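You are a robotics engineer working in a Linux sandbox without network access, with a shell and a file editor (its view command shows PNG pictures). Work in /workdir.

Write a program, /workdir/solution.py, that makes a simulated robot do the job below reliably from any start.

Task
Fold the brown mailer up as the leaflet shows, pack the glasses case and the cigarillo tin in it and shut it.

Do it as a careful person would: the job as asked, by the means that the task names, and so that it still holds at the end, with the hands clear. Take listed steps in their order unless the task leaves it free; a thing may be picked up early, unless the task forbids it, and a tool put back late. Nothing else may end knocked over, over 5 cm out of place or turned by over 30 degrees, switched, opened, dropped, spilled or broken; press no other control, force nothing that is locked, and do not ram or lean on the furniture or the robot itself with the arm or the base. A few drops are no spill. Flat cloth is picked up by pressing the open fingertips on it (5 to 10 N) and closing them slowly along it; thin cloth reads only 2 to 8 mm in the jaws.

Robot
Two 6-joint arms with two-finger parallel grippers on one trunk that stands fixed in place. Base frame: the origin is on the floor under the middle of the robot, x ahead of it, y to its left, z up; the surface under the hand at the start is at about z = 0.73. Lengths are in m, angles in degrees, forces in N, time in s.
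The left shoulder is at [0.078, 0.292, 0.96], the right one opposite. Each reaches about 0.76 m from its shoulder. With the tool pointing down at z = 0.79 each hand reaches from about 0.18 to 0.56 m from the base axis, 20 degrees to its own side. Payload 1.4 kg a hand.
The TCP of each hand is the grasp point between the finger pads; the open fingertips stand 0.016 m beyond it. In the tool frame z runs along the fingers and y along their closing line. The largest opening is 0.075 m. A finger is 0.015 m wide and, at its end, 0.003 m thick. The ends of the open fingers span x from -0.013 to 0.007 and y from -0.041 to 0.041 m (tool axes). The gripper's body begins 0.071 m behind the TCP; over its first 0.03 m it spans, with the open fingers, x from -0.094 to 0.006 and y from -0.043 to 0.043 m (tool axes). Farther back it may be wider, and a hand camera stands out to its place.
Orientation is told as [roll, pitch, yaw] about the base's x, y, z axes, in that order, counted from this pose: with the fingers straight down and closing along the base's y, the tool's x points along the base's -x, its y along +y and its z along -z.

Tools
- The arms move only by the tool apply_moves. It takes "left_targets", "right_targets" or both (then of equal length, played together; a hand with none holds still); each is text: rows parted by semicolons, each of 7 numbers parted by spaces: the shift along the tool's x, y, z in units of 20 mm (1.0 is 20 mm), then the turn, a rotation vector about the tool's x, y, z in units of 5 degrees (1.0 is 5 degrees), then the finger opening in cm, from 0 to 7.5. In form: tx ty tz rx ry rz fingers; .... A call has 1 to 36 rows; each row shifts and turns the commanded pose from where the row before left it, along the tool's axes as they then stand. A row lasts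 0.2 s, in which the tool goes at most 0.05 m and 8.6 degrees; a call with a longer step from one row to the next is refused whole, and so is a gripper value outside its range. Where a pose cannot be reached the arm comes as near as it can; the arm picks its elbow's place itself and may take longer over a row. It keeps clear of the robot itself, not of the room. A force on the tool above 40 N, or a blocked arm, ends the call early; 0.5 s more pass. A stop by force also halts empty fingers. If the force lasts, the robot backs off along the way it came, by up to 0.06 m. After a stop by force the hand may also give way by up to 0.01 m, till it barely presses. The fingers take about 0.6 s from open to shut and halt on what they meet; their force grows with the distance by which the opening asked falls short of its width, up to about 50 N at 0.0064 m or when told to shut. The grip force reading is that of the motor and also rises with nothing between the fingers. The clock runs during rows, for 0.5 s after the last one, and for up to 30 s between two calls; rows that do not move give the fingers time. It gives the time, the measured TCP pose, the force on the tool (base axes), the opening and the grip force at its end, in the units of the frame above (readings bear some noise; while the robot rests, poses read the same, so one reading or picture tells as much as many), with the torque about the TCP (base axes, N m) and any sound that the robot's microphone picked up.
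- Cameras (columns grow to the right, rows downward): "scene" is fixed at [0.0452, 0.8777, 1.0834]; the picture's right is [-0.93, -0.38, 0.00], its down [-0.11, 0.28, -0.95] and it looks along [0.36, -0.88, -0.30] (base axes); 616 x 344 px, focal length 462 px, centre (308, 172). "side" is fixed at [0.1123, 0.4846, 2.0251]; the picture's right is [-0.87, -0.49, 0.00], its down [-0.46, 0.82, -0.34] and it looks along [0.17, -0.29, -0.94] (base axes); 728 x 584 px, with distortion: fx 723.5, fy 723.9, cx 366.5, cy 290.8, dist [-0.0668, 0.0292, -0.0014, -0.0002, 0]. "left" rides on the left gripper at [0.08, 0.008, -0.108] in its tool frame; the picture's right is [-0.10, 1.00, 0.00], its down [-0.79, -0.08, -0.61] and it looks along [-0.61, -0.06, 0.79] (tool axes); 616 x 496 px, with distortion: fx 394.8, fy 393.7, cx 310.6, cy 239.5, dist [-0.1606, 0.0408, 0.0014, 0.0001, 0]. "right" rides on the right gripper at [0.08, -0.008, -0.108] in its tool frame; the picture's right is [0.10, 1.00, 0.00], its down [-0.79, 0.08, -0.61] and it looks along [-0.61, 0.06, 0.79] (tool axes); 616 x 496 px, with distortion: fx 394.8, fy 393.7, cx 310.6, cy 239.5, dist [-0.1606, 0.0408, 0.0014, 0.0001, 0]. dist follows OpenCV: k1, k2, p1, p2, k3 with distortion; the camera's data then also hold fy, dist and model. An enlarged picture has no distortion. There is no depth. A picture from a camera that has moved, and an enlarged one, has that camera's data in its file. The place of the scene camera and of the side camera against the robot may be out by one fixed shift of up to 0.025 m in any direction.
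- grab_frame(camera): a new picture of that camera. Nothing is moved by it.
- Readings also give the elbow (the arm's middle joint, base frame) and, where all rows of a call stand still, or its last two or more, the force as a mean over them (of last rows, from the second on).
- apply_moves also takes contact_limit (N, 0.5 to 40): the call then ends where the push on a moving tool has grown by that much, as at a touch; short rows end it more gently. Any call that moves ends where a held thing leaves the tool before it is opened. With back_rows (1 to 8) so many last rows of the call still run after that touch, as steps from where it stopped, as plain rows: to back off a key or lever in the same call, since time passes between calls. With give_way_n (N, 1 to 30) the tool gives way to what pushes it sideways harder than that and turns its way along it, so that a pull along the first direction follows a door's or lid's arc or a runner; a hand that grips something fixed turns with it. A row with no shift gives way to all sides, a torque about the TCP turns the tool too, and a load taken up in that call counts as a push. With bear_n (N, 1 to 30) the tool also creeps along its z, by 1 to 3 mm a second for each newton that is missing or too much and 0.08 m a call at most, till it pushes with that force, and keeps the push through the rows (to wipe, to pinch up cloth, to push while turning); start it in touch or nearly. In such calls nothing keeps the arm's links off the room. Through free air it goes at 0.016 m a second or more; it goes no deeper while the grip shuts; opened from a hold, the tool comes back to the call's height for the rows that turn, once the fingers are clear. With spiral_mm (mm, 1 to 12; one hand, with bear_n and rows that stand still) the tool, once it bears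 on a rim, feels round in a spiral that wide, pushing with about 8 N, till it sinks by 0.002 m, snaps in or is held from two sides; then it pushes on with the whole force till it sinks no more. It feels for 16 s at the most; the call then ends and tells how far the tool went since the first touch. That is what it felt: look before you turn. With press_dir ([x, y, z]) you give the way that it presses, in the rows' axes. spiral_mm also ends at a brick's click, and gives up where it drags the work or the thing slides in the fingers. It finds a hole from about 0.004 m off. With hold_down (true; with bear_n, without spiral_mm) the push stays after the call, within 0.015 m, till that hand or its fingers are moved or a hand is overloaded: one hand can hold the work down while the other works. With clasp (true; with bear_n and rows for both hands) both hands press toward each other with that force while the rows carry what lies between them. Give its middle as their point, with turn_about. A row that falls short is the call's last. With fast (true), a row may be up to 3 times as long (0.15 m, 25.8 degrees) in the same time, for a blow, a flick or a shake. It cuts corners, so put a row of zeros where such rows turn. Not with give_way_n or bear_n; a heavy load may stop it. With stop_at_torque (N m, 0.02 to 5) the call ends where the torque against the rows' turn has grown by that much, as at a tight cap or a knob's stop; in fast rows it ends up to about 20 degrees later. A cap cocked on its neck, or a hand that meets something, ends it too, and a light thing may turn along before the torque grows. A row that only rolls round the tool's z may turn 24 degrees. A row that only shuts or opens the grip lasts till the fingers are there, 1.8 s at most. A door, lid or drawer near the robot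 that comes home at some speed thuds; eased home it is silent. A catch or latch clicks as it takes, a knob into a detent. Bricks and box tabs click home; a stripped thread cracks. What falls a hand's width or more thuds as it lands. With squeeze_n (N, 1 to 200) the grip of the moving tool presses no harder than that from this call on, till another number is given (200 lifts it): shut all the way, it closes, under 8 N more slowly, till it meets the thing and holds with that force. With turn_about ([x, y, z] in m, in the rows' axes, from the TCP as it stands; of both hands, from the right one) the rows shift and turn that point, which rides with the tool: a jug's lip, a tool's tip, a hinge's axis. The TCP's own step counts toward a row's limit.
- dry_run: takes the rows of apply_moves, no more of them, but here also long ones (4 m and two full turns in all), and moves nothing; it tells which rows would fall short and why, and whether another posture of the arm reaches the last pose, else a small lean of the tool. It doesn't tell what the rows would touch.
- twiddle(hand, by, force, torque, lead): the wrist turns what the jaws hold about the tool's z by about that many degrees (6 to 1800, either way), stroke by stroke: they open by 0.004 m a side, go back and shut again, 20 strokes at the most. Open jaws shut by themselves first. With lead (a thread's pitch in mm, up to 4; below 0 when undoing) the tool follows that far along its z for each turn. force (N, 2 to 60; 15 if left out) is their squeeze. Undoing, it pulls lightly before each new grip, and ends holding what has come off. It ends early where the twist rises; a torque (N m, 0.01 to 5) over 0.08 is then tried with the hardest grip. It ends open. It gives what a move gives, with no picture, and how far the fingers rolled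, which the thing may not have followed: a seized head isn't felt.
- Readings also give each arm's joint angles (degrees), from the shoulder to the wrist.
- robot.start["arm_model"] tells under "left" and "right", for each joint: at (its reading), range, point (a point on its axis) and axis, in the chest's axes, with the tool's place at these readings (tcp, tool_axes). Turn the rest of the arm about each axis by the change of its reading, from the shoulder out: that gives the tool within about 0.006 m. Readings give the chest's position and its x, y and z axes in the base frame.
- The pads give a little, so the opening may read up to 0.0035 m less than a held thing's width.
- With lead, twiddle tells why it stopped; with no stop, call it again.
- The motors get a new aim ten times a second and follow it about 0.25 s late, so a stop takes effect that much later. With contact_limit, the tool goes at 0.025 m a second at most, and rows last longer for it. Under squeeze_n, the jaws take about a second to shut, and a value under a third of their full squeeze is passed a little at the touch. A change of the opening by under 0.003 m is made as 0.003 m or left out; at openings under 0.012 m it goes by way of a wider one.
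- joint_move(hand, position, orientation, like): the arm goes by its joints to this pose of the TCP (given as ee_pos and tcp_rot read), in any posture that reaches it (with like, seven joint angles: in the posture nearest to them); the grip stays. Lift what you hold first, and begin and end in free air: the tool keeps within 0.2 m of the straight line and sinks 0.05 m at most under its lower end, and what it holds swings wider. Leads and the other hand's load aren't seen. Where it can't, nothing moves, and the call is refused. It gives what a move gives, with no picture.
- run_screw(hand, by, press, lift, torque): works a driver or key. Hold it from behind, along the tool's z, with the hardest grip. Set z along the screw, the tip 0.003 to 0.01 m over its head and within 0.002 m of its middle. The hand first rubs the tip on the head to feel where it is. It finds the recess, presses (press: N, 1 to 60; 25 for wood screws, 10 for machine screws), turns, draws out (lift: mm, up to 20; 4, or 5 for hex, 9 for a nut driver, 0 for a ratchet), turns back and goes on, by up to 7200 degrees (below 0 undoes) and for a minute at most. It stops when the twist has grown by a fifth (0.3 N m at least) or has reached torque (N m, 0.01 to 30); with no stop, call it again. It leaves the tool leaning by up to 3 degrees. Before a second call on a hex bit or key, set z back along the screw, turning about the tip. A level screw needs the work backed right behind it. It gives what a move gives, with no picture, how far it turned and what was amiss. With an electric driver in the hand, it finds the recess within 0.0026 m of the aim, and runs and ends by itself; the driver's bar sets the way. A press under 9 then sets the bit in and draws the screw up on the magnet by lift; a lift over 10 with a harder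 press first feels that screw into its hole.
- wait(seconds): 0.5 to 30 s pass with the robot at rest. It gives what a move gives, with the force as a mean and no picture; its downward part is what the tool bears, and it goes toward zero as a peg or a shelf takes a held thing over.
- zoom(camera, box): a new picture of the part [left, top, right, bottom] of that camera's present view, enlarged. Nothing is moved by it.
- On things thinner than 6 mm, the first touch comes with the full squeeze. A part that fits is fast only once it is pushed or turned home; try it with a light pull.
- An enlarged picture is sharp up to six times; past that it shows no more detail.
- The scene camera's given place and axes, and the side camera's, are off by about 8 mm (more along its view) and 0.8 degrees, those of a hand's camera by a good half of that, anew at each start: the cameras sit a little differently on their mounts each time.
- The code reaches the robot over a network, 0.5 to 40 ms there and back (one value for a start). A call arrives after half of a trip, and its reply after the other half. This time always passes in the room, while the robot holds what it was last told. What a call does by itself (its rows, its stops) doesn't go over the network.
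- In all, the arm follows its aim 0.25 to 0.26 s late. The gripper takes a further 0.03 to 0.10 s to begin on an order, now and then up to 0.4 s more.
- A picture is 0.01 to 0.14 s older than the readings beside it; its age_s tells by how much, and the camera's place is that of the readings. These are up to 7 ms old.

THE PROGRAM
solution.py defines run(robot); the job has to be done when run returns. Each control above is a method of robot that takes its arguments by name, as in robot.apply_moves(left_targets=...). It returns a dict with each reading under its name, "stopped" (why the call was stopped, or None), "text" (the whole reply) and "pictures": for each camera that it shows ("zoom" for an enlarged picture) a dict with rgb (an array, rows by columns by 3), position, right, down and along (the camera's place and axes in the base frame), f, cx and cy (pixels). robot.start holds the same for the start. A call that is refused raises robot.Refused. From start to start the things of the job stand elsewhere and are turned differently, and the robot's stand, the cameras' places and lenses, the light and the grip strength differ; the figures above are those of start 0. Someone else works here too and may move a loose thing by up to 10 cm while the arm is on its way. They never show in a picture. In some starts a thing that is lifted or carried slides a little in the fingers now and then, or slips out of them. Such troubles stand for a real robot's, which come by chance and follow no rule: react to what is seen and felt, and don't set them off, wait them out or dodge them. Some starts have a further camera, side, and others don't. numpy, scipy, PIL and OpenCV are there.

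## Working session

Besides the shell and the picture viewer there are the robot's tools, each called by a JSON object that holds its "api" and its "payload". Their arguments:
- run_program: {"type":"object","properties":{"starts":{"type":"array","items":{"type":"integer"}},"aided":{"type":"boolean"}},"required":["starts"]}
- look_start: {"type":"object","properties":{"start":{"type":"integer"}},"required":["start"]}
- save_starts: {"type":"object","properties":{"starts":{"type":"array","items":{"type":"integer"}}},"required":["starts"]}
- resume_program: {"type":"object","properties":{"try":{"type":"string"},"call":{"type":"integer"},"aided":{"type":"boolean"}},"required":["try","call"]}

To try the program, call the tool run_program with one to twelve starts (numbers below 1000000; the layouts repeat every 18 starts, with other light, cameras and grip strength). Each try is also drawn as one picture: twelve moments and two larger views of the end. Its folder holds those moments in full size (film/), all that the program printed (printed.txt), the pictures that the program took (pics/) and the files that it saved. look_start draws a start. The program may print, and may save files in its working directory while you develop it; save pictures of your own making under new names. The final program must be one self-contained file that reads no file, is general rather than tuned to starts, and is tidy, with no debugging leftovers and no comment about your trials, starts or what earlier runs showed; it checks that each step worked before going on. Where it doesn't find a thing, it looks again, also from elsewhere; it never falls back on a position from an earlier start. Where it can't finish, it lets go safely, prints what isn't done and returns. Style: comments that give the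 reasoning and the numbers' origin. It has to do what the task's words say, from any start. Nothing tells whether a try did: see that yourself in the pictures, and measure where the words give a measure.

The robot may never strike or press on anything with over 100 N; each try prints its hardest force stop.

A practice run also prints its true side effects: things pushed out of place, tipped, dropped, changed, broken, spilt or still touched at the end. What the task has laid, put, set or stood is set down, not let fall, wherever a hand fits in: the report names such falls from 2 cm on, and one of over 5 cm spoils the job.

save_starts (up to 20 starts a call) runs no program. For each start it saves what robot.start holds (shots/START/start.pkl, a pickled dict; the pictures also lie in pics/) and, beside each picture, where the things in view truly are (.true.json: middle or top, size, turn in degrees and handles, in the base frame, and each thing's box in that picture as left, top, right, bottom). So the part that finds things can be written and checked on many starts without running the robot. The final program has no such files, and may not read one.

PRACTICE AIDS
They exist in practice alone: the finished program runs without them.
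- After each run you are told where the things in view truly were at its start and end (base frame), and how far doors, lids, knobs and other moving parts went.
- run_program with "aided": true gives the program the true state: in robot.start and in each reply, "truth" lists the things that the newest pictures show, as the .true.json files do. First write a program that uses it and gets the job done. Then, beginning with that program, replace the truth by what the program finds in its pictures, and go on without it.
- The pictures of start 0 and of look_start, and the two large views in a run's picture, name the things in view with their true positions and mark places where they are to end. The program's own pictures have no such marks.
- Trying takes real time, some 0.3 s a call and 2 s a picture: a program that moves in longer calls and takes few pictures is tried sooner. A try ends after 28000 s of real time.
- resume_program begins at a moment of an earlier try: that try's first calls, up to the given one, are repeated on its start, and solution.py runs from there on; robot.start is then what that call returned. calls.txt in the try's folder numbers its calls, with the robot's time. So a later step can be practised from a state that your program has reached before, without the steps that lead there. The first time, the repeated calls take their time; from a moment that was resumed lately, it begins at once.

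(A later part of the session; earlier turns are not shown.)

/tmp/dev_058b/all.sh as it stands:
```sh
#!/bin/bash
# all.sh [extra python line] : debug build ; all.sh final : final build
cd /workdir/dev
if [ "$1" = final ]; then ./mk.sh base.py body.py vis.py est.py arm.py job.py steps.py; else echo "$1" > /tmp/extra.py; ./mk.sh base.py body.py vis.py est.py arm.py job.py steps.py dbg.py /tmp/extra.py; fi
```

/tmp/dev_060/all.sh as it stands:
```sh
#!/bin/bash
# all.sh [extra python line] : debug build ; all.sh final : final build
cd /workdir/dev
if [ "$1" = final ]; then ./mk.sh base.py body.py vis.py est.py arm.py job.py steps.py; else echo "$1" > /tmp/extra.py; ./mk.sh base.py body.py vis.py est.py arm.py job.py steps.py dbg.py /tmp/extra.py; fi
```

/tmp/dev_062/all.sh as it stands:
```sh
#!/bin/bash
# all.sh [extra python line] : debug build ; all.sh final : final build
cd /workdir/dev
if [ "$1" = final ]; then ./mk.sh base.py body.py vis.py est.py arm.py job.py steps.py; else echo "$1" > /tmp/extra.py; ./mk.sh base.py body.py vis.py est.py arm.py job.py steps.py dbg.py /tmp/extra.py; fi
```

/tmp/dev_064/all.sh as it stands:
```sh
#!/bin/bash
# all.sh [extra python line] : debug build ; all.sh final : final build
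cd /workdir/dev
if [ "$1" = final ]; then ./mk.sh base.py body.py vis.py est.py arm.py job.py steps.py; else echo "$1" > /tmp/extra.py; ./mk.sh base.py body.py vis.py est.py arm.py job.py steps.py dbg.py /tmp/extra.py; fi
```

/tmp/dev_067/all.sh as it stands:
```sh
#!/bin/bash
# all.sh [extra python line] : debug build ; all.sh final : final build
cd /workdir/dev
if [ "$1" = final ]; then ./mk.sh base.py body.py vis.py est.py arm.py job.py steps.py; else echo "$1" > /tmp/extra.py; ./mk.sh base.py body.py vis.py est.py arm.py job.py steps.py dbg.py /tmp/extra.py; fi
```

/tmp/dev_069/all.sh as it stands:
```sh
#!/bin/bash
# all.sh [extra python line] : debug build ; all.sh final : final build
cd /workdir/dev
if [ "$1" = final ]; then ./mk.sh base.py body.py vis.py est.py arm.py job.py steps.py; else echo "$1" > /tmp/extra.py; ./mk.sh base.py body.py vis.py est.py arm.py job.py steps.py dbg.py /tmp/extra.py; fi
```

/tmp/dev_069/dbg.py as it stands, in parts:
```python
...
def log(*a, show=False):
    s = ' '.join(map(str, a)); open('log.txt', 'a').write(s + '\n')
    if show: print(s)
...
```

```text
truly, parts that move: brown mailer left inner wall turns from 90 (shut) to 0 (open) degrees: 0 at the start, 0 to 107.3 on the way, 89.7 at the end; brown mailer left front ear turns from 90 (shut) to 0 (open) degrees: -0 at the start, -20 to 152.8 on the way, 89.5 at the end; brown mailer left wall top turns from 90 (shut) to 0 (open) degrees: 0 at the start, 0 to 98.6 on the way, 89.6 at the end; brown mailer left outer wall turns from 90 (shut) to 0 (open) degrees: -0 at the start, -0 to 90.1 on the way, 89.6 at the end; brown mailer left back ear turns from 90 (shut) to 0 (open) degrees: 0 at the start, 0 to 158.1 on the way, 89.5 at the end; brown mailer front wall turns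 from 90 (shut) to 0 (open) degrees: 0 at the start, 0 to 145.7 on the way, 89.4 at the end; brown mailer right inner wall turns from 90 (shut) to 0 (open) degrees: 0 at the start, -0.8 to 109.5 on the way, 90.1 at the end; brown mailer right wall top turns from 90 (shut) to 0 (open) degrees: 0 at the start, 0 to 96.7 on the way, 89.3 at the end
END 765 s

start 140: the program ran to its end; ended at 833 s after 549 calls; force stops 0; side effects: none; picture: runs/071_start140/film.png
truly, at the start (base frame, m): brown mailer middle [0.443, 0.123, 0.731], turned -68.0 degrees; glasses case middle [0.541, -0.22, 0.748], turned 153.0 degrees; brown mailer inside top [0.447, 0.125, 0.733], turned -68.0 degrees; cigarillo tin middle [0.501, -0.298, 0.747], turned 153.0 degrees; brown mailer left inner wall middle [0.365, 0.315, 0.731], turned to 0.0 degrees (shut 90.0, open 0.0); brown mailer left wall top middle [0.379, 0.281, 0.731], turned to 0.0 degrees (shut 90.0, open 0.0); brown mailer left outer wall middle [0.393, 0.246, 0.731], turned to -0.0 degrees (shut 90.0, open 0.0); brown mailer left front ear middle [0.313, 0.201, 0.731], turned to -0.0 degrees (shut 90.0, open 0.0); brown mailer left back ear middle [0.482, 0.27, 0.731], turned to 0.0 degrees (shut 90.0, open 0.0); brown mailer left lid wing middle [0.572, 0.297, 0.731], turned to 0.0 degrees (shut 90.0, open 0.0); grey parts board middle [0.521, -0.258, 0.734], turned 153.0 degrees
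truly, at the end (base frame, m): brown mailer middle [0.378, 0.175, 0.731], turned -85.0 degrees; glasses case middle [0.386, 0.174, 0.743], turned -85.0 degrees; brown mailer inside top [0.382, 0.175, 0.733], turned -85.0 degrees; cigarillo tin middle [0.383, 0.175, 0.763], turned -86.0 degrees; brown mailer left wall top middle [0.37, 0.27, 0.8], turned to 89.8 degrees (shut 90.0, open 0.0); brown mailer left front ear middle [0.337, 0.267, 0.764], turned to 89.5 degrees (shut 90.0, open 0.0); brown mailer left outer wall middle [0.37, 0.273, 0.766], turned to 89.6 degrees (shut 90.0, open 0.0); brown mailer left inner wall middle [0.37, 0.266, 0.766], turned to 89.6 degrees (shut 90.0, open 0.0); brown mailer left lid wing middle [0.372, 0.259, 0.772], turned to 97.5 degrees (shut 90.0, open 0.0); brown mailer left back ear middle [0.402, 0.272, 0.764], turned to 89.5 degrees (shut 90.0, open 0.0); brown mailer lid middle [0.378, 0.175, 0.797], turned to 91.5 degrees (shut 90.0, open 0.0); brown mailer front wall middle [0.319, 0.17, 0.765], turned to 89.4 degrees (shut 90.0, open 0.0); brown mailer tuck flap middle [0.322, 0.17, 0.764], turned to 88.1 degrees (shut 90.0, open 0.0); grey parts board middle [0.521, -0.258, 0.734], turned 153.0 degrees; brown mailer back wall middle [0.436, 0.18, 0.766], turned to 90.8 degrees (shut 90.0, open 0.0); brown mailer right wall top middle [0.385, 0.08, 0.8], turned to 89.6 degrees (shut 90.0, open 0.0)
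truly, parts that move: brown mailer left inner wall turns from 90 (shut) to 0 (open) degrees: 0 at the start, -1 to 105.2 on the way, 89.6 at the end; brown mailer left wall top turns from 90 (shut) to 0 (open) degrees: 0 at the start, 0 to 96.5 on the way, 89.8 at the end; brown mailer left outer wall turns from 90 (shut) to 0 (open) degrees: -0 at the start, -0 to 90.1 on the way, 89.6 at the end; brown mailer left front ear turns from 90 (shut) to 0 (open) degrees: -0 at the start, -34.7 to 152.6 on the way, 89.5 at the end; brown mailer left back ear turns from 90 (shut) to 0 (open) degrees: 0 at the start, 0 to 155.7 on the way, 89.5 at the end; brown mailer left lid wing turns from 90 (shut) to 0 (open) degrees: 0 at the start, 0 to 172 on the way, 97.5 at the end; brown mailer right front ear turns from 90 (shut) to 0 (open) degrees: -0 at the start, -39.7 to 153.2 on the way, 89.5 at the end; brown mailer right wall top turns from 90 (shut) to 0 (open) degrees: 0 at the start, 0 to 98.9 on the way, 89.6 at the end
257.2 #174 TROUBLE the panel did not come up
374.4 #251 TROUBLE the panel did not come up
576.3 #383 TROUBLE stopped in row 4 (right hand): the held thing left the tool; the commanded pose is now the
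END 833 s

start 178: the program ran to its end; ended at 785 s after 492 calls; force stops 0; side effects: none; picture: runs/071_start178/film.png
truly, at the start (base frame, m): brown mailer middle [0.479, 0.155, 0.731], turned -79.0 degrees; glasses case middle [0.584, -0.177, 0.748], turned 116.0 degrees; brown mailer inside top [0.483, 0.156, 0.733], turned -79.0 degrees; cigarillo tin middle [0.505, -0.216, 0.747], turned 116.0 degrees; brown mailer left inner wall middle [0.439, 0.358, 0.731], turned to 0.0 degrees (shut 90.0, open 0.0); brown mailer left wall top middle [0.446, 0.322, 0.731], turned to 0.0 degrees (shut 90.0, open 0.0); brown mailer left front ear middle [0.366, 0.256, 0.731], turned to -0.0 degrees (shut 90.0, open 0.0); brown mailer left outer wall middle [0.453, 0.285, 0.731], turned to -0.0 degrees (shut 90.0, open 0.0); brown mailer left back ear middle [0.546, 0.292, 0.731], turned to 0.0 degrees (shut 90.0, open 0.0); grey parts board middle [0.545, -0.197, 0.734], turned 116.0 degrees; brown mailer left lid wing middle [0.639, 0.301, 0.731], turned to 0.0 degrees (shut 90.0, open 0.0)
truly, at the end (base frame, m): brown mailer middle [0.385, 0.17, 0.731], turned -83.0 degrees; glasses case middle [0.388, 0.175, 0.743], turned -83.0 degrees; brown mailer inside top [0.389, 0.171, 0.733], turned -83.0 degrees; cigarillo tin middle [0.386, 0.171, 0.763], turned 97.0 degrees; brown mailer left wall top middle [0.373, 0.265, 0.8], turned to 88.7 degrees (shut 90.0, open 0.0); brown mailer left front ear middle [0.341, 0.261, 0.764], turned to 89.5 degrees (shut 90.0, open 0.0); brown mailer left outer wall middle [0.373, 0.268, 0.766], turned to 89.6 degrees (shut 90.0, open 0.0); brown mailer left inner wall middle [0.374, 0.261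, 0.766], turned to 90.7 degrees (shut 90.0, open 0.0); brown mailer left lid wing middle [0.376, 0.254, 0.772], turned to 97.4 degrees (shut 90.0, open 0.0); brown mailer left back ear middle [0.405, 0.269, 0.764], turned to 89.5 degrees (shut 90.0, open 0.0); brown mailer lid middle [0.385, 0.17, 0.797], turned to 91.4 degrees (shut 90.0, open 0.0); brown mailer front wall middle [0.326, 0.163, 0.765], turned to 89.4 degrees (shut 90.0, open 0.0); brown mailer tuck flap middle [0.329, 0.164, 0.764], turned to 88.2 degrees (shut 90.0, open 0.0); grey parts board middle [0.545, -0.197, 0.734], turned 116.0 degrees; brown mailer back wall middle [0.443, 0.177, 0.766], turned to 90.8 degrees (shut 90.0, open 0.0); brown mailer right wall top middle [0.396, 0.076, 0.8], turned to 89.6 degrees (shut 90.0, open 0.0)
truly, parts that move: brown mailer left inner wall turns from 90 (shut) to 0 (open) degrees: 0 at the start, 0 to 109.9 on the way, 90.7 at the end; brown mailer left wall top turns from 90 (shut) to 0 (open) degrees: 0 at the start, 0 to 98.7 on the way, 88.7 at the end; brown mailer left front ear turns from 90 (shut) to 0 (open) degrees: -0 at the start, -21 to 152.2 on the way, 89.5 at the end; brown mailer left outer wall turns from 90 (shut) to 0 (open) degrees: -0 at the start, -0 to 90 on the way, 89.6 at the end; brown mailer left back ear turns from 90 (shut) to 0 (open) degrees: 0 at the start, 0 to 156.3 on the way, 89.5 at the end; brown mailer left lid wing turns from 90 (shut) to 0 (open) degrees: 0 at the start, 0 to 172 on the way, 97.4 at the end; brown mailer right front ear turns from 90 (shut) to 0 (open) degrees: -0 at the start, -26.1 to 153.3 on the way, 89.5 at the end; brown mailer right inner wall turns from 90 (shut) to 0 (open) degrees: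 0 at the start, -0.7 to 106.6 on the way, 89.8 at the end
END 785 s

start 115: the program ran to its end; ended at 778 s after 480 calls; force stops 0; side effects: none; picture: runs/071_start115/film.png
truly, at the start (base frame, m): brown mailer middle [0.35, 0.141, 0.731], turned -114.0 degrees; glasses case middle [0.42, -0.219, 0.748], turned -93.0 degrees; brown mailer inside top [0.354, 0.139, 0.733], turned -114.0 degrees; cigarillo tin middle [0.508, -0.224, 0.747], turned -93.0 degrees; brown mailer front wall middle [0.266, 0.179, 0.731], turned to 0.0 degrees (shut 90.0, open 0.0); brown mailer left outer wall middle [0.405, 0.262, 0.731], turned to -0.0 degrees (shut 90.0, open 0.0); brown mailer left front ear middle [0.317, 0.289, 0.731], turned to -0.0 degrees (shut 90.0, open 0.0); brown mailer back wall middle [0.435, 0.103, 0.731], turned to -0.0 degrees (shut 90.0, open 0.0); brown mailer left wall top middle [0.42, 0.296, 0.731], turned to 0.0 degrees (shut 90.0, open 0.0); brown mailer left back ear middle [0.484, 0.214, 0.731], turned to 0.0 degrees (shut 90.0, open 0.0); brown mailer left inner wall middle [0.435, 0.329, 0.731], turned to 0.0 degrees (shut 90.0, open 0.0); brown mailer right outer wall middle [0.296, 0.02, 0.731], turned to -0.0 degrees (shut 90.0, open 0.0); brown mailer right front ear middle [0.217, 0.068, 0.731], turned to -0.0 degrees (shut 90.0, open 0.0); brown mailer right back ear middle [0.384, -0.007, 0.731], turned to 0.0 degrees (shut 90.0, open 0.0); brown mailer lid middle [0.518, 0.065, 0.731], turned to -0.0 degrees (shut 90.0, open 0.0); brown mailer right wall top middle [0.28, -0.014, 0.731], turned to 0.0 degrees (shut 90.0, open 0.0)
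truly, at the end (base frame, m): brown mailer middle [0.383, 0.168, 0.731], turned -88.0 degrees; glasses case middle [0.39, 0.164, 0.743], turned -87.0 degrees; brown mailer inside top [0.387, 0.168, 0.733], turned -88.0 degrees; cigarillo tin middle [0.389, 0.17, 0.763], turned -87.0 degrees; brown mailer left wall top middle [0.379, 0.263, 0.8], turned to 89.4 degrees (shut 90.0, open 0.0); brown mailer left front ear middle [0.346, 0.262, 0.764], turned to 89.5 degrees (shut 90.0, open 0.0); brown mailer left outer wall middle [0.379, 0.267, 0.766], turned to 89.6 degrees (shut 90.0, open 0.0); brown mailer left inner wall middle [0.379, 0.259, 0.766], turned to 90.0 degrees (shut 90.0, open 0.0); brown mailer left lid wing middle [0.381, 0.252, 0.772], turned to 97.6 degrees (shut 90.0, open 0.0); brown mailer left back ear middle [0.411, 0.264, 0.764], turned to 89.5 degrees (shut 90.0, open 0.0); grey parts board middle [0.463, -0.222, 0.734], turned -93.0 degrees; brown mailer lid middle [0.383, 0.168, 0.797], turned to 91.5 degrees (shut 90.0, open 0.0); brown mailer front wall middle [0.323, 0.166, 0.765], turned to 89.3 degrees (shut 90.0, open 0.0); brown mailer tuck flap middle [0.326, 0.166, 0.764], turned to 88.1 degrees (shut 90.0, open 0.0); brown mailer back wall middle [0.441, 0.17, 0.766], turned to 90.8 degrees (shut 90.0, open 0.0); brown mailer right wall top middle [0.386, 0.073, 0.8], turned to 88.4 degrees (shut 90.0, open 0.0)
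truly, parts that move: brown mailer front wall turns from 90 (shut) to 0 (open) degrees: 0 at the start, 0 to 146 on the way, 89.3 at the end; brown mailer left outer wall turns from 90 (shut) to 0 (open) degrees: -0 at the start, -0 to 90 on the way, 89.6 at the end; brown mailer left front ear turns from 90 (shut) to 0 (open) degrees: -0 at the start, -21.3 to 152.4 on the way, 89.5 at the end; brown mailer back wall turns from 90 (shut) to 0 (open) degrees: -0 at the start, -0 to 91.1 on the way, 90.8 at the end; brown mailer left wall top turns from 90 (shut) to 0 (open) degrees: 0 at the start, 0 to 98.7 on the way, 89.4 at the end; brown mailer left back ear turns from 90 (shut) to 0 (open) degrees: 0 at the start, 0 to 158.7 on the way, 89.5 at the end; brown mailer left inner wall turns from 90 (shut) to 0 (open) degrees: 0 at the start, 0 to 106.4 on the way, 90 at the end; brown mailer right outer wall turns from 90 (shut) to 0 (open) degrees: -0 at the start, -0 to 90.4 on the way, 89.6 at the end
END 778 s

start 211: the program ran to its end; ended at 765 s after 494 calls; force stops 0; side effects: none; picture: runs/071_start211/film.png
truly, at the start (base frame, m): brown mailer middle [0.368, 0.252, 0.731], turned -46.0 degrees; glasses case middle [0.464, -0.255, 0.748], turned 45.0 degrees; brown mailer inside top [0.37, 0.255, 0.733], turned -46.0 degrees; cigarillo tin middle [0.402, -0.193, 0.747], turned 45.0 degrees; brown mailer back wall middle [0.434, 0.317, 0.731], turned to -0.0 degrees (shut 90.0, open 0.0); brown mailer front wall middle [0.301, 0.187, 0.731], turned to 0.0 degrees (shut 90.0, open 0.0); brown mailer right outer wall middle [0.46, 0.157, 0.731], turned to -0.0 degrees (shut 90.0, open 0.0); brown mailer right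 back ear middle [0.518, 0.229, 0.731], turned to 0.0 degrees (shut 90.0, open 0.0); brown mailer right front ear middle [0.387, 0.101, 0.731], turned to -0.0 degrees (shut 90.0, open 0.0); brown mailer left outer wall middle [0.275, 0.347, 0.731], turned to -0.0 degrees (shut 90.0, open 0.0); brown mailer right wall top middle [0.486, 0.13, 0.731], turned to 0.0 degrees (shut 90.0, open 0.0); brown mailer left back ear middle [0.348, 0.403, 0.731], turned to 0.0 degrees (shut 90.0, open 0.0); brown mailer left front ear middle [0.217, 0.275, 0.731], turned to -0.0 degrees (shut 90.0, open 0.0); brown mailer left wall top middle [0.249, 0.373, 0.731], turned to 0.0 degrees (shut 90.0, open 0.0); brown mailer lid middle [0.5, 0.381, 0.731], turned to -0.0 degrees (shut 90.0, open 0.0); grey parts board middle [0.434, -0.225, 0.734], turned 45.0 degrees
truly, at the end (base frame, m): brown mailer middle [0.379, 0.17, 0.731], turned -85.0 degrees; glasses case middle [0.385, 0.174, 0.743], turned 95.0 degrees; brown mailer inside top [0.383, 0.17, 0.733], turned -85.0 degrees; cigarillo tin middle [0.383, 0.174, 0.763], turned 95.0 degrees; brown mailer left wall top middle [0.37, 0.265, 0.8], turned to 88.8 degrees (shut 90.0, open 0.0); brown mailer left front ear middle [0.337, 0.262, 0.764], turned to 89.5 degrees (shut 90.0, open 0.0); brown mailer left outer wall middle [0.37, 0.268, 0.766], turned to 89.6 degrees (shut 90.0, open 0.0); brown mailer left inner wall middle [0.371, 0.261, 0.766], turned to 90.6 degrees (shut 90.0, open 0.0); brown mailer left lid wing middle [0.373, 0.253, 0.772], turned to 97.7 degrees (shut 90.0, open 0.0); grey parts board middle [0.434, -0.225, 0.734], turned 45.0 degrees; brown mailer left back ear middle [0.402, 0.268, 0.764],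 turned to 89.5 degrees (shut 90.0, open 0.0); brown mailer lid middle [0.379, 0.17, 0.797], turned to 91.4 degrees (shut 90.0, open 0.0); brown mailer front wall middle [0.319, 0.165, 0.765], turned to 89.4 degrees (shut 90.0, open 0.0); brown mailer tuck flap middle [0.323, 0.165, 0.764], turned to 88.2 degrees (shut 90.0, open 0.0); brown mailer back wall middle [0.437, 0.175, 0.766], turned to 90.8 degrees (shut 90.0, open 0.0); brown mailer right wall top middle [0.387, 0.075, 0.8], turned to 88.7 degrees (shut 90.0, open 0.0)
truly, parts that move: brown mailer back wall turns from 90 (shut) to 0 (open) degrees: -0 at the start, -0.3 to 92.3 on the way, 90.8 at the end; brown mailer front wall turns from 90 (shut) to 0 (open) degrees: 0 at the start, 0 to 145.7 on the way, 89.4 at the end; brown mailer right outer wall turns from 90 (shut) to 0 (open) degrees: -0 at the start, -0.1 to 90.3 on the way, 89.6 at the end; brown mailer right back ear turns from 90 (shut) to 0 (open) degrees: 0 at the start, 0 to 152.9 on the way, 89.5 at the end; brown mailer right front ear turns from 90 (shut) to 0 (open) degrees: -0 at the start, -25.6 to 152.7 on the way, 89.5 at the end; brown mailer left outer wall turns from 90 (shut) to 0 (open) degrees: -0 at the start, -0 to 90 on the way, 89.6 at the end; brown mailer right wall top turns from 90 (shut) to 0 (open) degrees: 0 at the start, 0 to 94.8 on the way, 88.7 at the end; brown mailer left back ear turns from 90 (shut) to 0 (open) degrees: 0 at the start, 0 to 151.5 on the way, 89.5 at the end
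END 765 s

start 214: the program ran to its end; ended at 760 s after 483 calls; force stops 0; side effects: none; picture: runs/071_start214/film.png
truly, at the start (base frame, m): brown mailer middle [0.479, 0.155, 0.731], turned -79.0 degrees; glasses case middle [0.584, -0.177, 0.748], turned 116.0 degrees; brown mailer inside top [0.483, 0.156, 0.733], turned -79.0 degrees; cigarillo tin middle [0.505, -0.216, 0.747], turned 116.0 degrees; brown mailer front wall middle [0.388, 0.137, 0.731], turned to 0.0 degrees (shut 90.0, open 0.0); brown mailer left front ear middle [0.366, 0.256, 0.731], turned to -0.0 degrees (shut 90.0, open 0.0); brown mailer right front ear middle [0.413, 0.018, 0.731], turned to -0.0 degrees (shut 90.0, open 0.0); brown mailer left outer wall middle [0.453, 0.285, 0.731], turned to -0.0 degrees (shut 90.0, open 0.0); brown mailer left wall top middle [0.446, 0.322, 0.731], turned to 0.0 degrees (shut 90.0, open 0.0); brown mailer left inner wall middle [0.439, 0.358, 0.731], turned to 0.0 degrees (shut 90.0, open 0.0); brown mailer right outer wall middle [0.505, 0.025, 0.731], turned to -0.0 degrees (shut 90.0, open 0.0); brown mailer back wall middle [0.571, 0.173, 0.731], turned to -0.0 degrees (shut 90.0, open 0.0); brown mailer right wall top middle [0.513, -0.011, 0.731], turned to 0.0 degrees (shut 90.0, open 0.0); brown mailer left back ear middle [0.546, 0.292, 0.731], turned to 0.0 degrees (shut 90.0, open 0.0); brown mailer right inner wall middle [0.52, -0.047, 0.731], turned to 0.0 degrees (shut 90.0, open 0.0); brown mailer right back ear middle [0.593, 0.054, 0.731], turned to 0.0 degrees (shut 90.0, open 0.0)
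truly, at the end (base frame, m): brown mailer middle [0.392, 0.17, 0.731], turned -83.0 degrees; glasses case middle [0.4, 0.17, 0.743], turned -82.0 degrees; brown mailer inside top [0.396, 0.17, 0.733], turned -83.0 degrees; cigarillo tin middle [0.401, 0.171, 0.763], turned 97.0 degrees; brown mailer left wall top middle [0.381, 0.264, 0.8], turned to 88.8 degrees (shut 90.0, open 0.0); brown mailer left front ear middle [0.348, 0.26, 0.764], turned to 89.5 degrees (shut 90.0, open 0.0); brown mailer left outer wall middle [0.38, 0.267, 0.766], turned to 89.6 degrees (shut 90.0, open 0.0); brown mailer left inner wall middle [0.381, 0.26, 0.766], turned to 90.6 degrees (shut 90.0, open 0.0); brown mailer left lid wing middle [0.383, 0.253, 0.772], turned to 97.4 degrees (shut 90.0, open 0.0); brown mailer left back ear middle [0.413, 0.268, 0.764], turned to 89.5 degrees (shut 90.0, open 0.0); brown mailer lid middle [0.393, 0.17, 0.797], turned to 91.5 degrees (shut 90.0, open 0.0); brown mailer front wall middle [0.333, 0.162, 0.765], turned to 89.4 degrees (shut 90.0, open 0.0); brown mailer tuck flap middle [0.336, 0.163, 0.764], turned to 88.1 degrees (shut 90.0, open 0.0); grey parts board middle [0.545, -0.196, 0.734], turned 116.0 degrees; brown mailer back wall middle [0.45, 0.177, 0.766], turned to 90.8 degrees (shut 90.0, open 0.0); brown mailer right wall top middle [0.404, 0.075, 0.8], turned to 89.8 degrees (shut 90.0, open 0.0)
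truly, parts that move: brown mailer front wall turns from 90 (shut) to 0 (open) degrees: 0 at the start, 0 to 149.8 on the way, 89.4 at the end; brown mailer left front ear turns from 90 (shut) to 0 (open) degrees: -0 at the start, -35.5 to 152.9 on the way, 89.5 at the end; brown mailer right front ear turns from 90 (shut) to 0 (open) degrees: -0 at the start, -39.5 to 153.1 on the way, 89.5 at the end; brown mailer left outer wall turns from 90 (shut) to 0 (open) degrees: -0 at the start, -0 to 90 on the way, 89.6 at the end; brown mailer left wall top turns from 90 (shut) to 0 (open) degrees: 0 at the start, 0 to 98.8 on the way, 88.8 at the end; brown mailer left inner wall turns from 90 (shut) to 0 (open) degrees: 0 at the start, 0 to 106.9 on the way, 90.6 at the end; brown mailer right outer wall turns from 90 (shut) to 0 (open) degrees: -0 at the start, -0 to 90.4 on the way, 89.6 at the end; brown mailer back wall turns from 90 (shut) to 0 (open) degrees: -0 at the start, -0.8 to 92.3 on the way, 90.8 at the end
END 760 s

start 217: the program ran to its end; ended at 801 s after 508 calls; force stops 0; side effects: none; picture: runs/071_start217/film.png
truly, at the start (base frame, m): brown mailer middle [0.31, 0.297, 0.731], turned -62.0 degrees; glasses case middle [0.345, -0.119, 0.748], turned 66.0 degrees; brown mailer inside top [0.313, 0.299, 0.733], turned -62.0 degrees; cigarillo tin middle [0.265, -0.083, 0.747], turned 66.0 degrees; brown mailer back wall middle [0.392, 0.341, 0.731], turned to -0.0 degrees (shut 90.0, open 0.0); grey parts board middle [0.306, -0.101, 0.734], turned 66.0 degrees; brown mailer left back ear middle [0.333, 0.447, 0.731], turned to 0.0 degrees (shut 90.0, open 0.0); brown mailer lid middle [0.472, 0.384,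 0.731], turned to -0.0 degrees (shut 90.0, open 0.0); brown mailer left outer wall middle [0.247, 0.413, 0.731], turned to -0.0 degrees (shut 90.0, open 0.0); brown mailer left lid wing middle [0.419, 0.483, 0.731], turned to 0.0 degrees (shut 90.0, open 0.0); brown mailer right back ear middle [0.448, 0.233, 0.731], turned to 0.0 degrees (shut 90.0, open 0.0); brown mailer right front ear middle [0.287, 0.146, 0.731], turned to -0.0 degrees (shut 90.0, open 0.0); brown mailer left wall top middle [0.229, 0.446, 0.731], turned to 0.0 degrees (shut 90.0, open 0.0); brown mailer right lid wing middle [0.526, 0.285, 0.731], turned to 0.0 degrees (shut 90.0, open 0.0); brown mailer front wall middle [0.228, 0.253, 0.731], turned to 0.0 degrees (shut 90.0, open 0.0); brown mailer right outer wall middle [0.373, 0.18, 0.731], turned to -0.0 degrees (shut 90.0, open 0.0)
truly, at the end (base frame, m): brown mailer middle [0.381, 0.169, 0.731], turned -87.0 degrees; glasses case middle [0.387, 0.172, 0.743], turned 94.0 degrees; brown mailer inside top [0.385, 0.169, 0.733], turned -87.0 degrees; cigarillo tin middle [0.389, 0.17, 0.763], turned 95.0 degrees; brown mailer left wall top middle [0.376, 0.264, 0.8], turned to 89.3 degrees (shut 90.0, open 0.0); brown mailer left front ear middle [0.343, 0.262, 0.764], turned to 89.5 degrees (shut 90.0, open 0.0); brown mailer left outer wall middle [0.376, 0.267, 0.766], turned to 89.6 degrees (shut 90.0, open 0.0); brown mailer left inner wall middle [0.376, 0.26, 0.766], turned to 90.0 degrees (shut 90.0, open 0.0); brown mailer left lid wing middle [0.378, 0.253, 0.772], turned to 97.5 degrees (shut 90.0, open 0.0); brown mailer left back ear middle [0.408, 0.266, 0.764], turned to 89.5 degrees (shut 90.0, open 0.0); grey parts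 board middle [0.306, -0.101, 0.734], turned 66.0 degrees; brown mailer lid middle [0.382, 0.169, 0.797], turned to 91.5 degrees (shut 90.0, open 0.0); brown mailer front wall middle [0.322, 0.166, 0.765], turned to 89.4 degrees (shut 90.0, open 0.0); brown mailer tuck flap middle [0.325, 0.166, 0.764], turned to 88.1 degrees (shut 90.0, open 0.0); brown mailer back wall middle [0.44, 0.172, 0.766], turned to 90.8 degrees (shut 90.0, open 0.0); brown mailer right wall top middle [0.386, 0.074, 0.8], turned to 89.8 degrees (shut 90.0, open 0.0)
truly, parts that move: brown mailer back wall turns from 90 (shut) to 0 (open) degrees: -0 at the start, -0.3 to 90.8 on the way, 90.8 at the end; brown mailer left back ear turns from 90 (shut) to 0 (open) degrees: 0 at the start, 0 to 152 on the way, 89.5 at the end; brown mailer lid turns from 90 (shut) to 0 (open) degrees: -0 at the start, -3.2 to 91.5 on the way, 91.5 at the end; brown mailer left outer wall turns from 90 (shut) to 0 (open) degrees: -0 at the start, -0 to 90.2 on the way, 89.6 at the end; brown mailer left lid wing turns from 90 (shut) to 0 (open) degrees: 0 at the start, 0 to 172 on the way, 97.5 at the end; brown mailer right back ear turns from 90 (shut) to 0 (open) degrees: 0 at the start, 0 to 157.4 on the way, 89.5 at the end; brown mailer right front ear turns from 90 (shut) to 0 (open) degrees: -0 at the start, -27.1 to 151.4 on the way, 89.5 at the end; brown mailer left wall top turns from 90 (shut) to 0 (open) degrees: 0 at the start, 0 to 98.8 on the way, 89.3 at the end
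END 801 s

start 219: the program ran to its end; ended at 740 s after 471 calls; force stops 0; side effects: none; picture: runs/071_start219/film.png
truly, at the start (base frame, m): brown mailer middle [0.435, 0.188, 0.731], turned -98.0 degrees; glasses case middle [0.507, -0.205, 0.748], turned 166.0 degrees; brown mailer inside top [0.439, 0.188, 0.733], turned -98.0 degrees; cigarillo tin middle [0.485, -0.29, 0.747], turned 166.0 degrees; brown mailer left front ear middle [0.362, 0.322, 0.731], turned to -0.0 degrees (shut 90.0, open 0.0); brown mailer left inner wall middle [0.465, 0.393, 0.731], turned to 0.0 degrees (shut 90.0, open 0.0); brown mailer left wall top middle [0.46, 0.356, 0.731], turned to 0.0 degrees (shut 90.0, open 0.0); brown mailer left outer wall middle [0.454, 0.319, 0.731], turned to -0.0 degrees (shut 90.0, open 0.0); grey parts board middle [0.496, -0.247, 0.734], turned 166.0 degrees; brown mailer front wall middle [0.343, 0.202, 0.731], turned to 0.0 degrees (shut 90.0, open 0.0); brown mailer left back ear middle [0.543, 0.295, 0.731], turned to 0.0 degrees (shut 90.0, open 0.0)
truly, at the end (base frame, m): brown mailer middle [0.382, 0.167, 0.731], turned -89.0 degrees; glasses case middle [0.389, 0.167, 0.743], turned -89.0 degrees; brown mailer inside top [0.386, 0.167, 0.733], turned -89.0 degrees; cigarillo tin middle [0.385, 0.169, 0.763], turned -89.0 degrees; brown mailer left wall top middle [0.38, 0.263, 0.8], turned to 90.0 degrees (shut 90.0, open 0.0); brown mailer left front ear middle [0.348, 0.262, 0.764], turned to 89.5 degrees (shut 90.0, open 0.0); brown mailer left outer wall middle [0.38, 0.266, 0.766], turned to 89.6 degrees (shut 90.0, open 0.0); brown mailer left inner wall middle [0.381, 0.259, 0.766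], turned to 89.4 degrees (shut 90.0, open 0.0); brown mailer left lid wing middle [0.382, 0.251, 0.772], turned to 97.6 degrees (shut 90.0, open 0.0); brown mailer left back ear middle [0.413, 0.263, 0.764], turned to 89.5 degrees (shut 90.0, open 0.0); grey parts board middle [0.496, -0.247, 0.734], turned 166.0 degrees; brown mailer lid middle [0.382, 0.167, 0.797], turned to 91.4 degrees (shut 90.0, open 0.0); brown mailer front wall middle [0.322, 0.167, 0.765], turned to 89.4 degrees (shut 90.0, open 0.0); brown mailer tuck flap middle [0.325, 0.167, 0.764], turned to 88.2 degrees (shut 90.0, open 0.0); brown mailer back wall middle [0.44, 0.168, 0.766], turned to 90.9 degrees (shut 90.0, open 0.0); brown mailer right wall top middle [0.383, 0.072, 0.8], turned to 89.3 degrees (shut 90.0, open 0.0)
truly, parts that move: brown mailer left front ear turns from 90 (shut) to 0 (open) degrees: -0 at the start, -19.9 to 152.4 on the way, 89.5 at the end; brown mailer left inner wall turns from 90 (shut) to 0 (open) degrees: 0 at the start, 0 to 110.1 on the way, 89.4 at the end; brown mailer left wall top turns from 90 (shut) to 0 (open) degrees: 0 at the start, 0 to 98.3 on the way, 90 at the end; brown mailer left outer wall turns from 90 (shut) to 0 (open) degrees: -0 at the start, -0.1 to 90 on the way, 89.6 at the end; brown mailer front wall turns from 90 (shut) to 0 (open) degrees: 0 at the start, 0 to 145.8 on the way, 89.4 at the end; brown mailer left back ear turns from 90 (shut) to 0 (open) degrees: 0 at the start, 0 to 159.3 on the way, 89.5 at the end; brown mailer right inner wall turns from 90 (shut) to 0 (open) degrees: 0 at the start, 0 to 109.8 on the way, 90.1 at the end; brown mailer right wall top turns from 90 (shut) to 0 (open) degrees: 0 at the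 start, 0 to 95.1 on the way, 89.3 at the end
END 740 s

start 220: the program ran to its end; ended at 738 s after 473 calls; force stops 0; side effects: none; picture: runs/071_start220/film.png
truly, at the start (base frame, m): brown mailer middle [0.401, 0.142, 0.731], turned -122.0 degrees; glasses case middle [0.486, -0.202, 0.748], turned 176.0 degrees; brown mailer inside top [0.405, 0.14, 0.733], turned -122.0 degrees; cigarillo tin middle [0.479, -0.29, 0.747], turned 176.0 degrees; brown mailer front wall middle [0.323, 0.191, 0.731], turned to 0.0 degrees (shut 90.0, open 0.0); brown mailer right front ear middle [0.259, 0.088, 0.731], turned to -0.0 degrees (shut 90.0, open 0.0); brown mailer back wall middle [0.48, 0.092, 0.731], turned to -0.0 degrees (shut 90.0, open 0.0); brown mailer right outer wall middle [0.331, 0.029, 0.731], turned to -0.0 degrees (shut 90.0, open 0.0); brown mailer left front ear middle [0.388, 0.293, 0.731], turned to -0.0 degrees (shut 90.0, open 0.0); brown mailer left outer wall middle [0.472, 0.254, 0.731], turned to -0.0 degrees (shut 90.0, open 0.0); brown mailer right wall top middle [0.311, -0.002, 0.731], turned to 0.0 degrees (shut 90.0, open 0.0); brown mailer right back ear middle [0.414, -0.01, 0.731], turned to 0.0 degrees (shut 90.0, open 0.0); brown mailer left back ear middle [0.543, 0.196, 0.731], turned to 0.0 degrees (shut 90.0, open 0.0); brown mailer left wall top middle [0.491, 0.286, 0.731], turned to 0.0 degrees (shut 90.0, open 0.0); brown mailer right inner wall middle [0.292, -0.033, 0.731], turned to 0.0 degrees (shut 90.0, open 0.0); brown mailer left inner wall middle [0.511, 0.317, 0.731], turned to 0.0 degrees (shut 90.0, open 0.0)
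truly, at the end (base frame, m): brown mailer middle [0.386, 0.167, 0.731], turned -89.0 degrees; glasses case middle [0.393, 0.165, 0.743], turned -89.0 degrees; cigarillo tin middle [0.392, 0.166, 0.763], turned -89.0 degrees; brown mailer left wall top middle [0.384, 0.262, 0.8], turned to 89.5 degrees (shut 90.0, open 0.0); brown mailer left front ear middle [0.351, 0.262, 0.764], turned to 89.5 degrees (shut 90.0, open 0.0); brown mailer left outer wall middle [0.384, 0.266, 0.766], turned to 89.6 degrees (shut 90.0, open 0.0); brown mailer left inner wall middle [0.384, 0.259, 0.766], turned to 89.9 degrees (shut 90.0, open 0.0); brown mailer left lid wing middle [0.386, 0.251, 0.772], turned to 97.7 degrees (shut 90.0, open 0.0); brown mailer left back ear middle [0.416, 0.263, 0.764], turned to 89.5 degrees (shut 90.0, open 0.0); grey parts board middle [0.482, -0.245, 0.734], turned 176.0 degrees; brown mailer lid middle [0.386, 0.167, 0.797], turned to 91.4 degrees (shut 90.0, open 0.0); brown mailer front wall middle [0.327, 0.166, 0.765], turned to 89.4 degrees (shut 90.0, open 0.0); brown mailer tuck flap middle [0.33, 0.166, 0.764], turned to 88.2 degrees (shut 90.0, open 0.0); brown mailer back wall middle [0.444, 0.168, 0.766], turned to 90.9 degrees (shut 90.0, open 0.0); brown mailer right wall top middle [0.388, 0.072, 0.8], turned to 89.9 degrees (shut 90.0, open 0.0); brown mailer right front ear middle [0.355, 0.071, 0.764], turned to 89.5 degrees (shut 90.0, open 0.0)
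truly, parts that move: brown mailer front wall turns from 90 (shut) to 0 (open) degrees: 0 at the start, 0 to 150.2 on the way, 89.4 at the end; brown mailer right front ear turns from 90 (shut) to 0 (open) degrees: -0 at the start, -41.1 to 152.8 on the way, 89.5 at the end; brown mailer back wall turns from 90 (shut) to 0 (open) degrees: -0 at the start, -0.9 to 90.9 on the way, 90.9 at the end; brown mailer right outer wall turns from 90 (shut) to 0 (open) degrees: -0 at the start, -0.1 to 90.4 on the way, 89.6 at the end; brown mailer left front ear turns from 90 (shut) to 0 (open) degrees: -0 at the start, -36.4 to 153 on the way, 89.5 at the end; brown mailer left outer wall turns from 90 (shut) to 0 (open) degrees: -0 at the start, -0 to 90.3 on the way, 89.6 at the end; brown mailer right wall top turns from 90 (shut) to 0 (open) degrees: 0 at the start, 0 to 99.8 on the way, 89.9 at the end; brown mailer right back ear turns from 90 (shut) to 0 (open) degrees: 0 at the start, 0 to 157.3 on the way, 89.5 at the end
END 738 s

start 225: the program ran to its end; ended at 759 s after 476 calls; force stops 0; side effects: none; picture: runs/071_start225/film.png
truly, at the start (base frame, m): brown mailer middle [0.404, 0.283, 0.731], turned -102.0 degrees; glasses case middle [0.397, -0.123, 0.748], turned -107.0 degrees; brown mailer inside top [0.408, 0.282, 0.733], turned -102.0 degrees; cigarillo tin middle [0.481, -0.149, 0.747], turned -107.0 degrees; brown mailer front wall middle [0.313, 0.302, 0.731], turned to 0.0 degrees (shut 90.0, open 0.0); brown mailer right outer wall middle [0.376, 0.153, 0.731], turned to -0.0 degrees (shut 90.0, open 0.0); brown mailer right front ear middle [0.289, 0.184, 0.731], turned to -0.0 degrees (shut 90.0, open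 0.0); brown mailer back wall middle [0.495, 0.263, 0.731], turned to -0.0 degrees (shut 90.0, open 0.0); brown mailer right wall top middle [0.368, 0.117, 0.731], turned to 0.0 degrees (shut 90.0, open 0.0); brown mailer right back ear middle [0.468, 0.145, 0.731], turned to 0.0 degrees (shut 90.0, open 0.0); brown mailer right inner wall middle [0.36, 0.081, 0.731], turned to 0.0 degrees (shut 90.0, open 0.0); brown mailer left front ear middle [0.34, 0.421, 0.731], turned to -0.0 degrees (shut 90.0, open 0.0); brown mailer left outer wall middle [0.432, 0.412, 0.731], turned to -0.0 degrees (shut 90.0, open 0.0); brown mailer left back ear middle [0.519, 0.382, 0.731], turned to 0.0 degrees (shut 90.0, open 0.0); brown mailer left wall top middle [0.44, 0.449, 0.731], turned to 0.0 degrees (shut 90.0, open 0.0); brown mailer lid middle [0.584, 0.244, 0.731], turned to -0.0 degrees (shut 90.0, open 0.0)
truly, at the end (base frame, m): brown mailer middle [0.387, 0.162, 0.731], turned -89.0 degrees; glasses case middle [0.392, 0.167, 0.743], turned -88.0 degrees; brown mailer inside top [0.391, 0.162, 0.733], turned -89.0 degrees; cigarillo tin middle [0.393, 0.166, 0.763], turned -87.0 degrees; brown mailer left wall top middle [0.385, 0.257, 0.8], turned to 90.2 degrees (shut 90.0, open 0.0); brown mailer left front ear middle [0.352, 0.257, 0.764], turned to 89.5 degrees (shut 90.0, open 0.0); brown mailer left outer wall middle [0.385, 0.261, 0.766], turned to 89.6 degrees (shut 90.0, open 0.0); brown mailer left inner wall middle [0.385, 0.254, 0.766], turned to 89.2 degrees (shut 90.0, open 0.0); brown mailer left lid wing middle [0.386, 0.246, 0.772], turned to 97.8 degrees (shut 90.0, open 0.0); brown mailer left back ear middle [0.417, 0.258, 0.764], turned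 to 89.5 degrees (shut 90.0, open 0.0); grey parts board middle [0.438, -0.135, 0.734], turned -107.0 degrees; brown mailer lid middle [0.387, 0.162, 0.797], turned to 91.3 degrees (shut 90.0, open 0.0); brown mailer front wall middle [0.327, 0.161, 0.765], turned to 89.4 degrees (shut 90.0, open 0.0); brown mailer tuck flap middle [0.33, 0.161, 0.764], turned to 88.3 degrees (shut 90.0, open 0.0); brown mailer back wall middle [0.445, 0.163, 0.766], turned to 91.0 degrees (shut 90.0, open 0.0); brown mailer right wall top middle [0.389, 0.067, 0.8], turned to 89.6 degrees (shut 90.0, open 0.0)
truly, parts that move: brown mailer front wall turns from 90 (shut) to 0 (open) degrees: 0 at the start, 0 to 147.5 on the way, 89.4 at the end; brown mailer right outer wall turns from 90 (shut) to 0 (open) degrees: -0 at the start, -0 to 90.4 on the way, 89.6 at the end; brown mailer right front ear turns from 90 (shut) to 0 (open) degrees: -0 at the start, -29.5 to 151.3 on the way, 89.5 at the end; brown mailer back wall turns from 90 (shut) to 0 (open) degrees: -0 at the start, -0.5 to 91 on the way, 91 at the end; brown mailer right wall top turns from 90 (shut) to 0 (open) degrees: 0 at the start, 0 to 98.8 on the way, 89.6 at the end; brown mailer right back ear turns from 90 (shut) to 0 (open) degrees: 0 at the start, 0 to 158.8 on the way, 89.5 at the end; brown mailer right inner wall turns from 90 (shut) to 0 (open) degrees: 0 at the start, 0 to 109.4 on the way, 89.8 at the end; brown mailer left front ear turns from 90 (shut) to 0 (open) degrees: -0 at the start, -25.2 to 152.3 on the way, 89.5 at the end
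END 760 s
```

```bash
cd /workdir; cp -r dev /tmp/dev_071; python3 - <<'E'
import re,glob,numpy as np
out=[]
for d in sorted(glob.glob('runs/071_*')):
    F=[np.linalg.norm([float(x) for x in m.split()]) for l in open(d+'/log.txt') if 'press_home' in l for m in re.findall(r'F\[(.*?)\]',l)]
    out.append('%s:%.0f'%(d[-3:],max(F)))
print(*out)
E
grep -h "did not come up" -B6 runs/071_start140/log.txt runs/071_start194/log.txt | grep -v LOOK | cut -c1-170; grep -n "TROUBLE stopped" -B4 -A6 runs/071_start140/log.txt | cut -c1-170
```

```text
111:30 115:31 140:27 178:29 194:35 209:26 211:31 214:35 217:28 219:34 220:29 225:27
243.6 #163 raise_edge:1457 |  | l [-7 207 10] e[-2 -1 -3] g75 F[-1 0 1]
247.6 #168 raise_edge:1459 |  | l [-9 207 5] e[-4 -1 0] g75 F[-1 0 7]
248.7 #169 raise_edge:1462 |  | l [-7 200 5] e[-2 -1 0] g75 F[3 4 4]
255.1 #170 raise_edge:1465 | innerL=-1 | l [-12 137 64] e[-7 -19 -5] g75 F[2 1 -2] r [12 -31 4] e[-2 0 0] g0 F[1 -3 22]
257.2 #171 raise_edge:1466 |  | l [-7 210 43] e[-2 0 -2] g75 F[-3 -1 1] r [11 -31 3] e[-3 0 0] g0 F[1 -2 22]
257.2 #174 TROUBLE the panel did not come up
--
360.7 #240 raise_edge:1457 |  | r [-8 -213 5] e[-3 -4 -7] g75 F[1 1 0]
364.8 #245 raise_edge:1459 |  | r [-8 -210 4] e[-3 -2 0] g75 F[-1 1 8]
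365.9 #246 raise_edge:1462 |  | r [-9 -200 4] e[-4 1 0] g75 F[-2 -7 3]
372.3 #247 raise_edge:1465 | topR=2 innerR=-2 | r [-3 -135 67] e[2 21 -1] g75 F[-3 -2 0] l [11 29 4] e[-3 -1 0] g0 F[-2 2 23]
374.4 #248 raise_edge:1466 |  | r [-8 -212 42] e[-3 -2 -4] g75 F[2 2 -1] l [11 29 4] e[-3 -2 0] g0 F[0 2 23]
374.4 #251 TROUBLE the panel did not come up
--
239.3 #159 raise_edge:1457 |  | l [-6 209 11] e[-1 1 -2] g75 F[0 -1 2]
243.2 #164 raise_edge:1459 |  | l [-8 208 5] e[-3 0 0] g75 F[0 0 7]
244.3 #165 raise_edge:1462 |  | l [-6 200 5] e[-1 -1 0] g75 F[1 5 4]
250.9 #166 raise_edge:1465 | topL=1 innerL=-1 | l [-11 137 68] e[-6 -19 -1] g75 F[2 1 -2] r [12 -29 4] e[-2 2 0] g0 F[1 -3 21]
253.0 #167 raise_edge:1466 |  | l [-7 210 46] e[-2 0 0] g75 F[-2 -2 0] r [11 -30 3] e[-3 2 -1] g0 F[0 -3 22]
253.0 #170 TROUBLE the panel did not come up
287-570.6 #379 pick_up:1826 |  | r [119 -415 11] e[-4 -2 -2] g75 F[1 1 1]
288-573.4 #380 pick_up:1828 |  case 540 -223 748 243 t0 | r [119 -415 8] e[-4 -2 -5] g52 F[-1 1 2]
289-   STOP stopped in row 4 (right hand): the held thing left the tool; the commanded pose is now the measured one
290-576.3 #383 pick_up:1831 |  case 543 -221 748 243 t0 | r [122 -416 41] e[0 0 0] g41 F[-1 0 0]
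291:576.3 #383 TROUBLE stopped in row 4 (right hand): the held thing left the tool; the commanded pose is now the
292-577.9 #384 hands_off:2044 |  | r [122 -415 41] e[0 1 0] g0 F[0 1 0]
293-579.2 #385 let_go:1263 |  | r [122 -415 41] e[0 1 0] g30 F[-1 0 0]
294-580.7 #386 let_go:1271 |  | r [108 -406 96] e[-1 2 -4] g30 F[0 0 -2]
295-580.7 #389 recover:2064 0.3s LOOK m0.96 box [ 0.8 -0.8  0.7]  
296-582.9 #390 travel:1064 |  | l [-63 252 222] e[-1 0 -2] g75 F[2 0 0]
297-   best (0, 22, 22)
```

```bash
cd /workdir/dev && ./all.sh final && cd .. && cp solution.py /tmp/final_072.py && diff /tmp/final_070.py solution.py; ls runs | grep -E "start(230|234|235|237|239|240|241|243|244|245|247|251)$"
```

```text
1675c1675,1676
<             for level, down in ((77, 0), (75, 1), (73, 3), (73, 8), (73, 13), (73, 18)):
---
>             for level, down in ((77, 0), (75, 1), (73, 3), (73, 7), (73, 11), (73, 15), (73, 19), (73, 23)):
>                 home = 'click' in self.heard  # they click 1 mm short of home, so a late click calls for one more round
1677c1678
<                 if arm.felt > (21 if 'click' in self.heard else 29):  # well under the robot's stop at 40 N
---
>                 if arm.felt > 26:  # enough to seat them, and well under the robot's stop at 40 N
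1679d1679
<             home = 'click' in self.heard  # tabs that click only as the hand lets go are pressed once more
```

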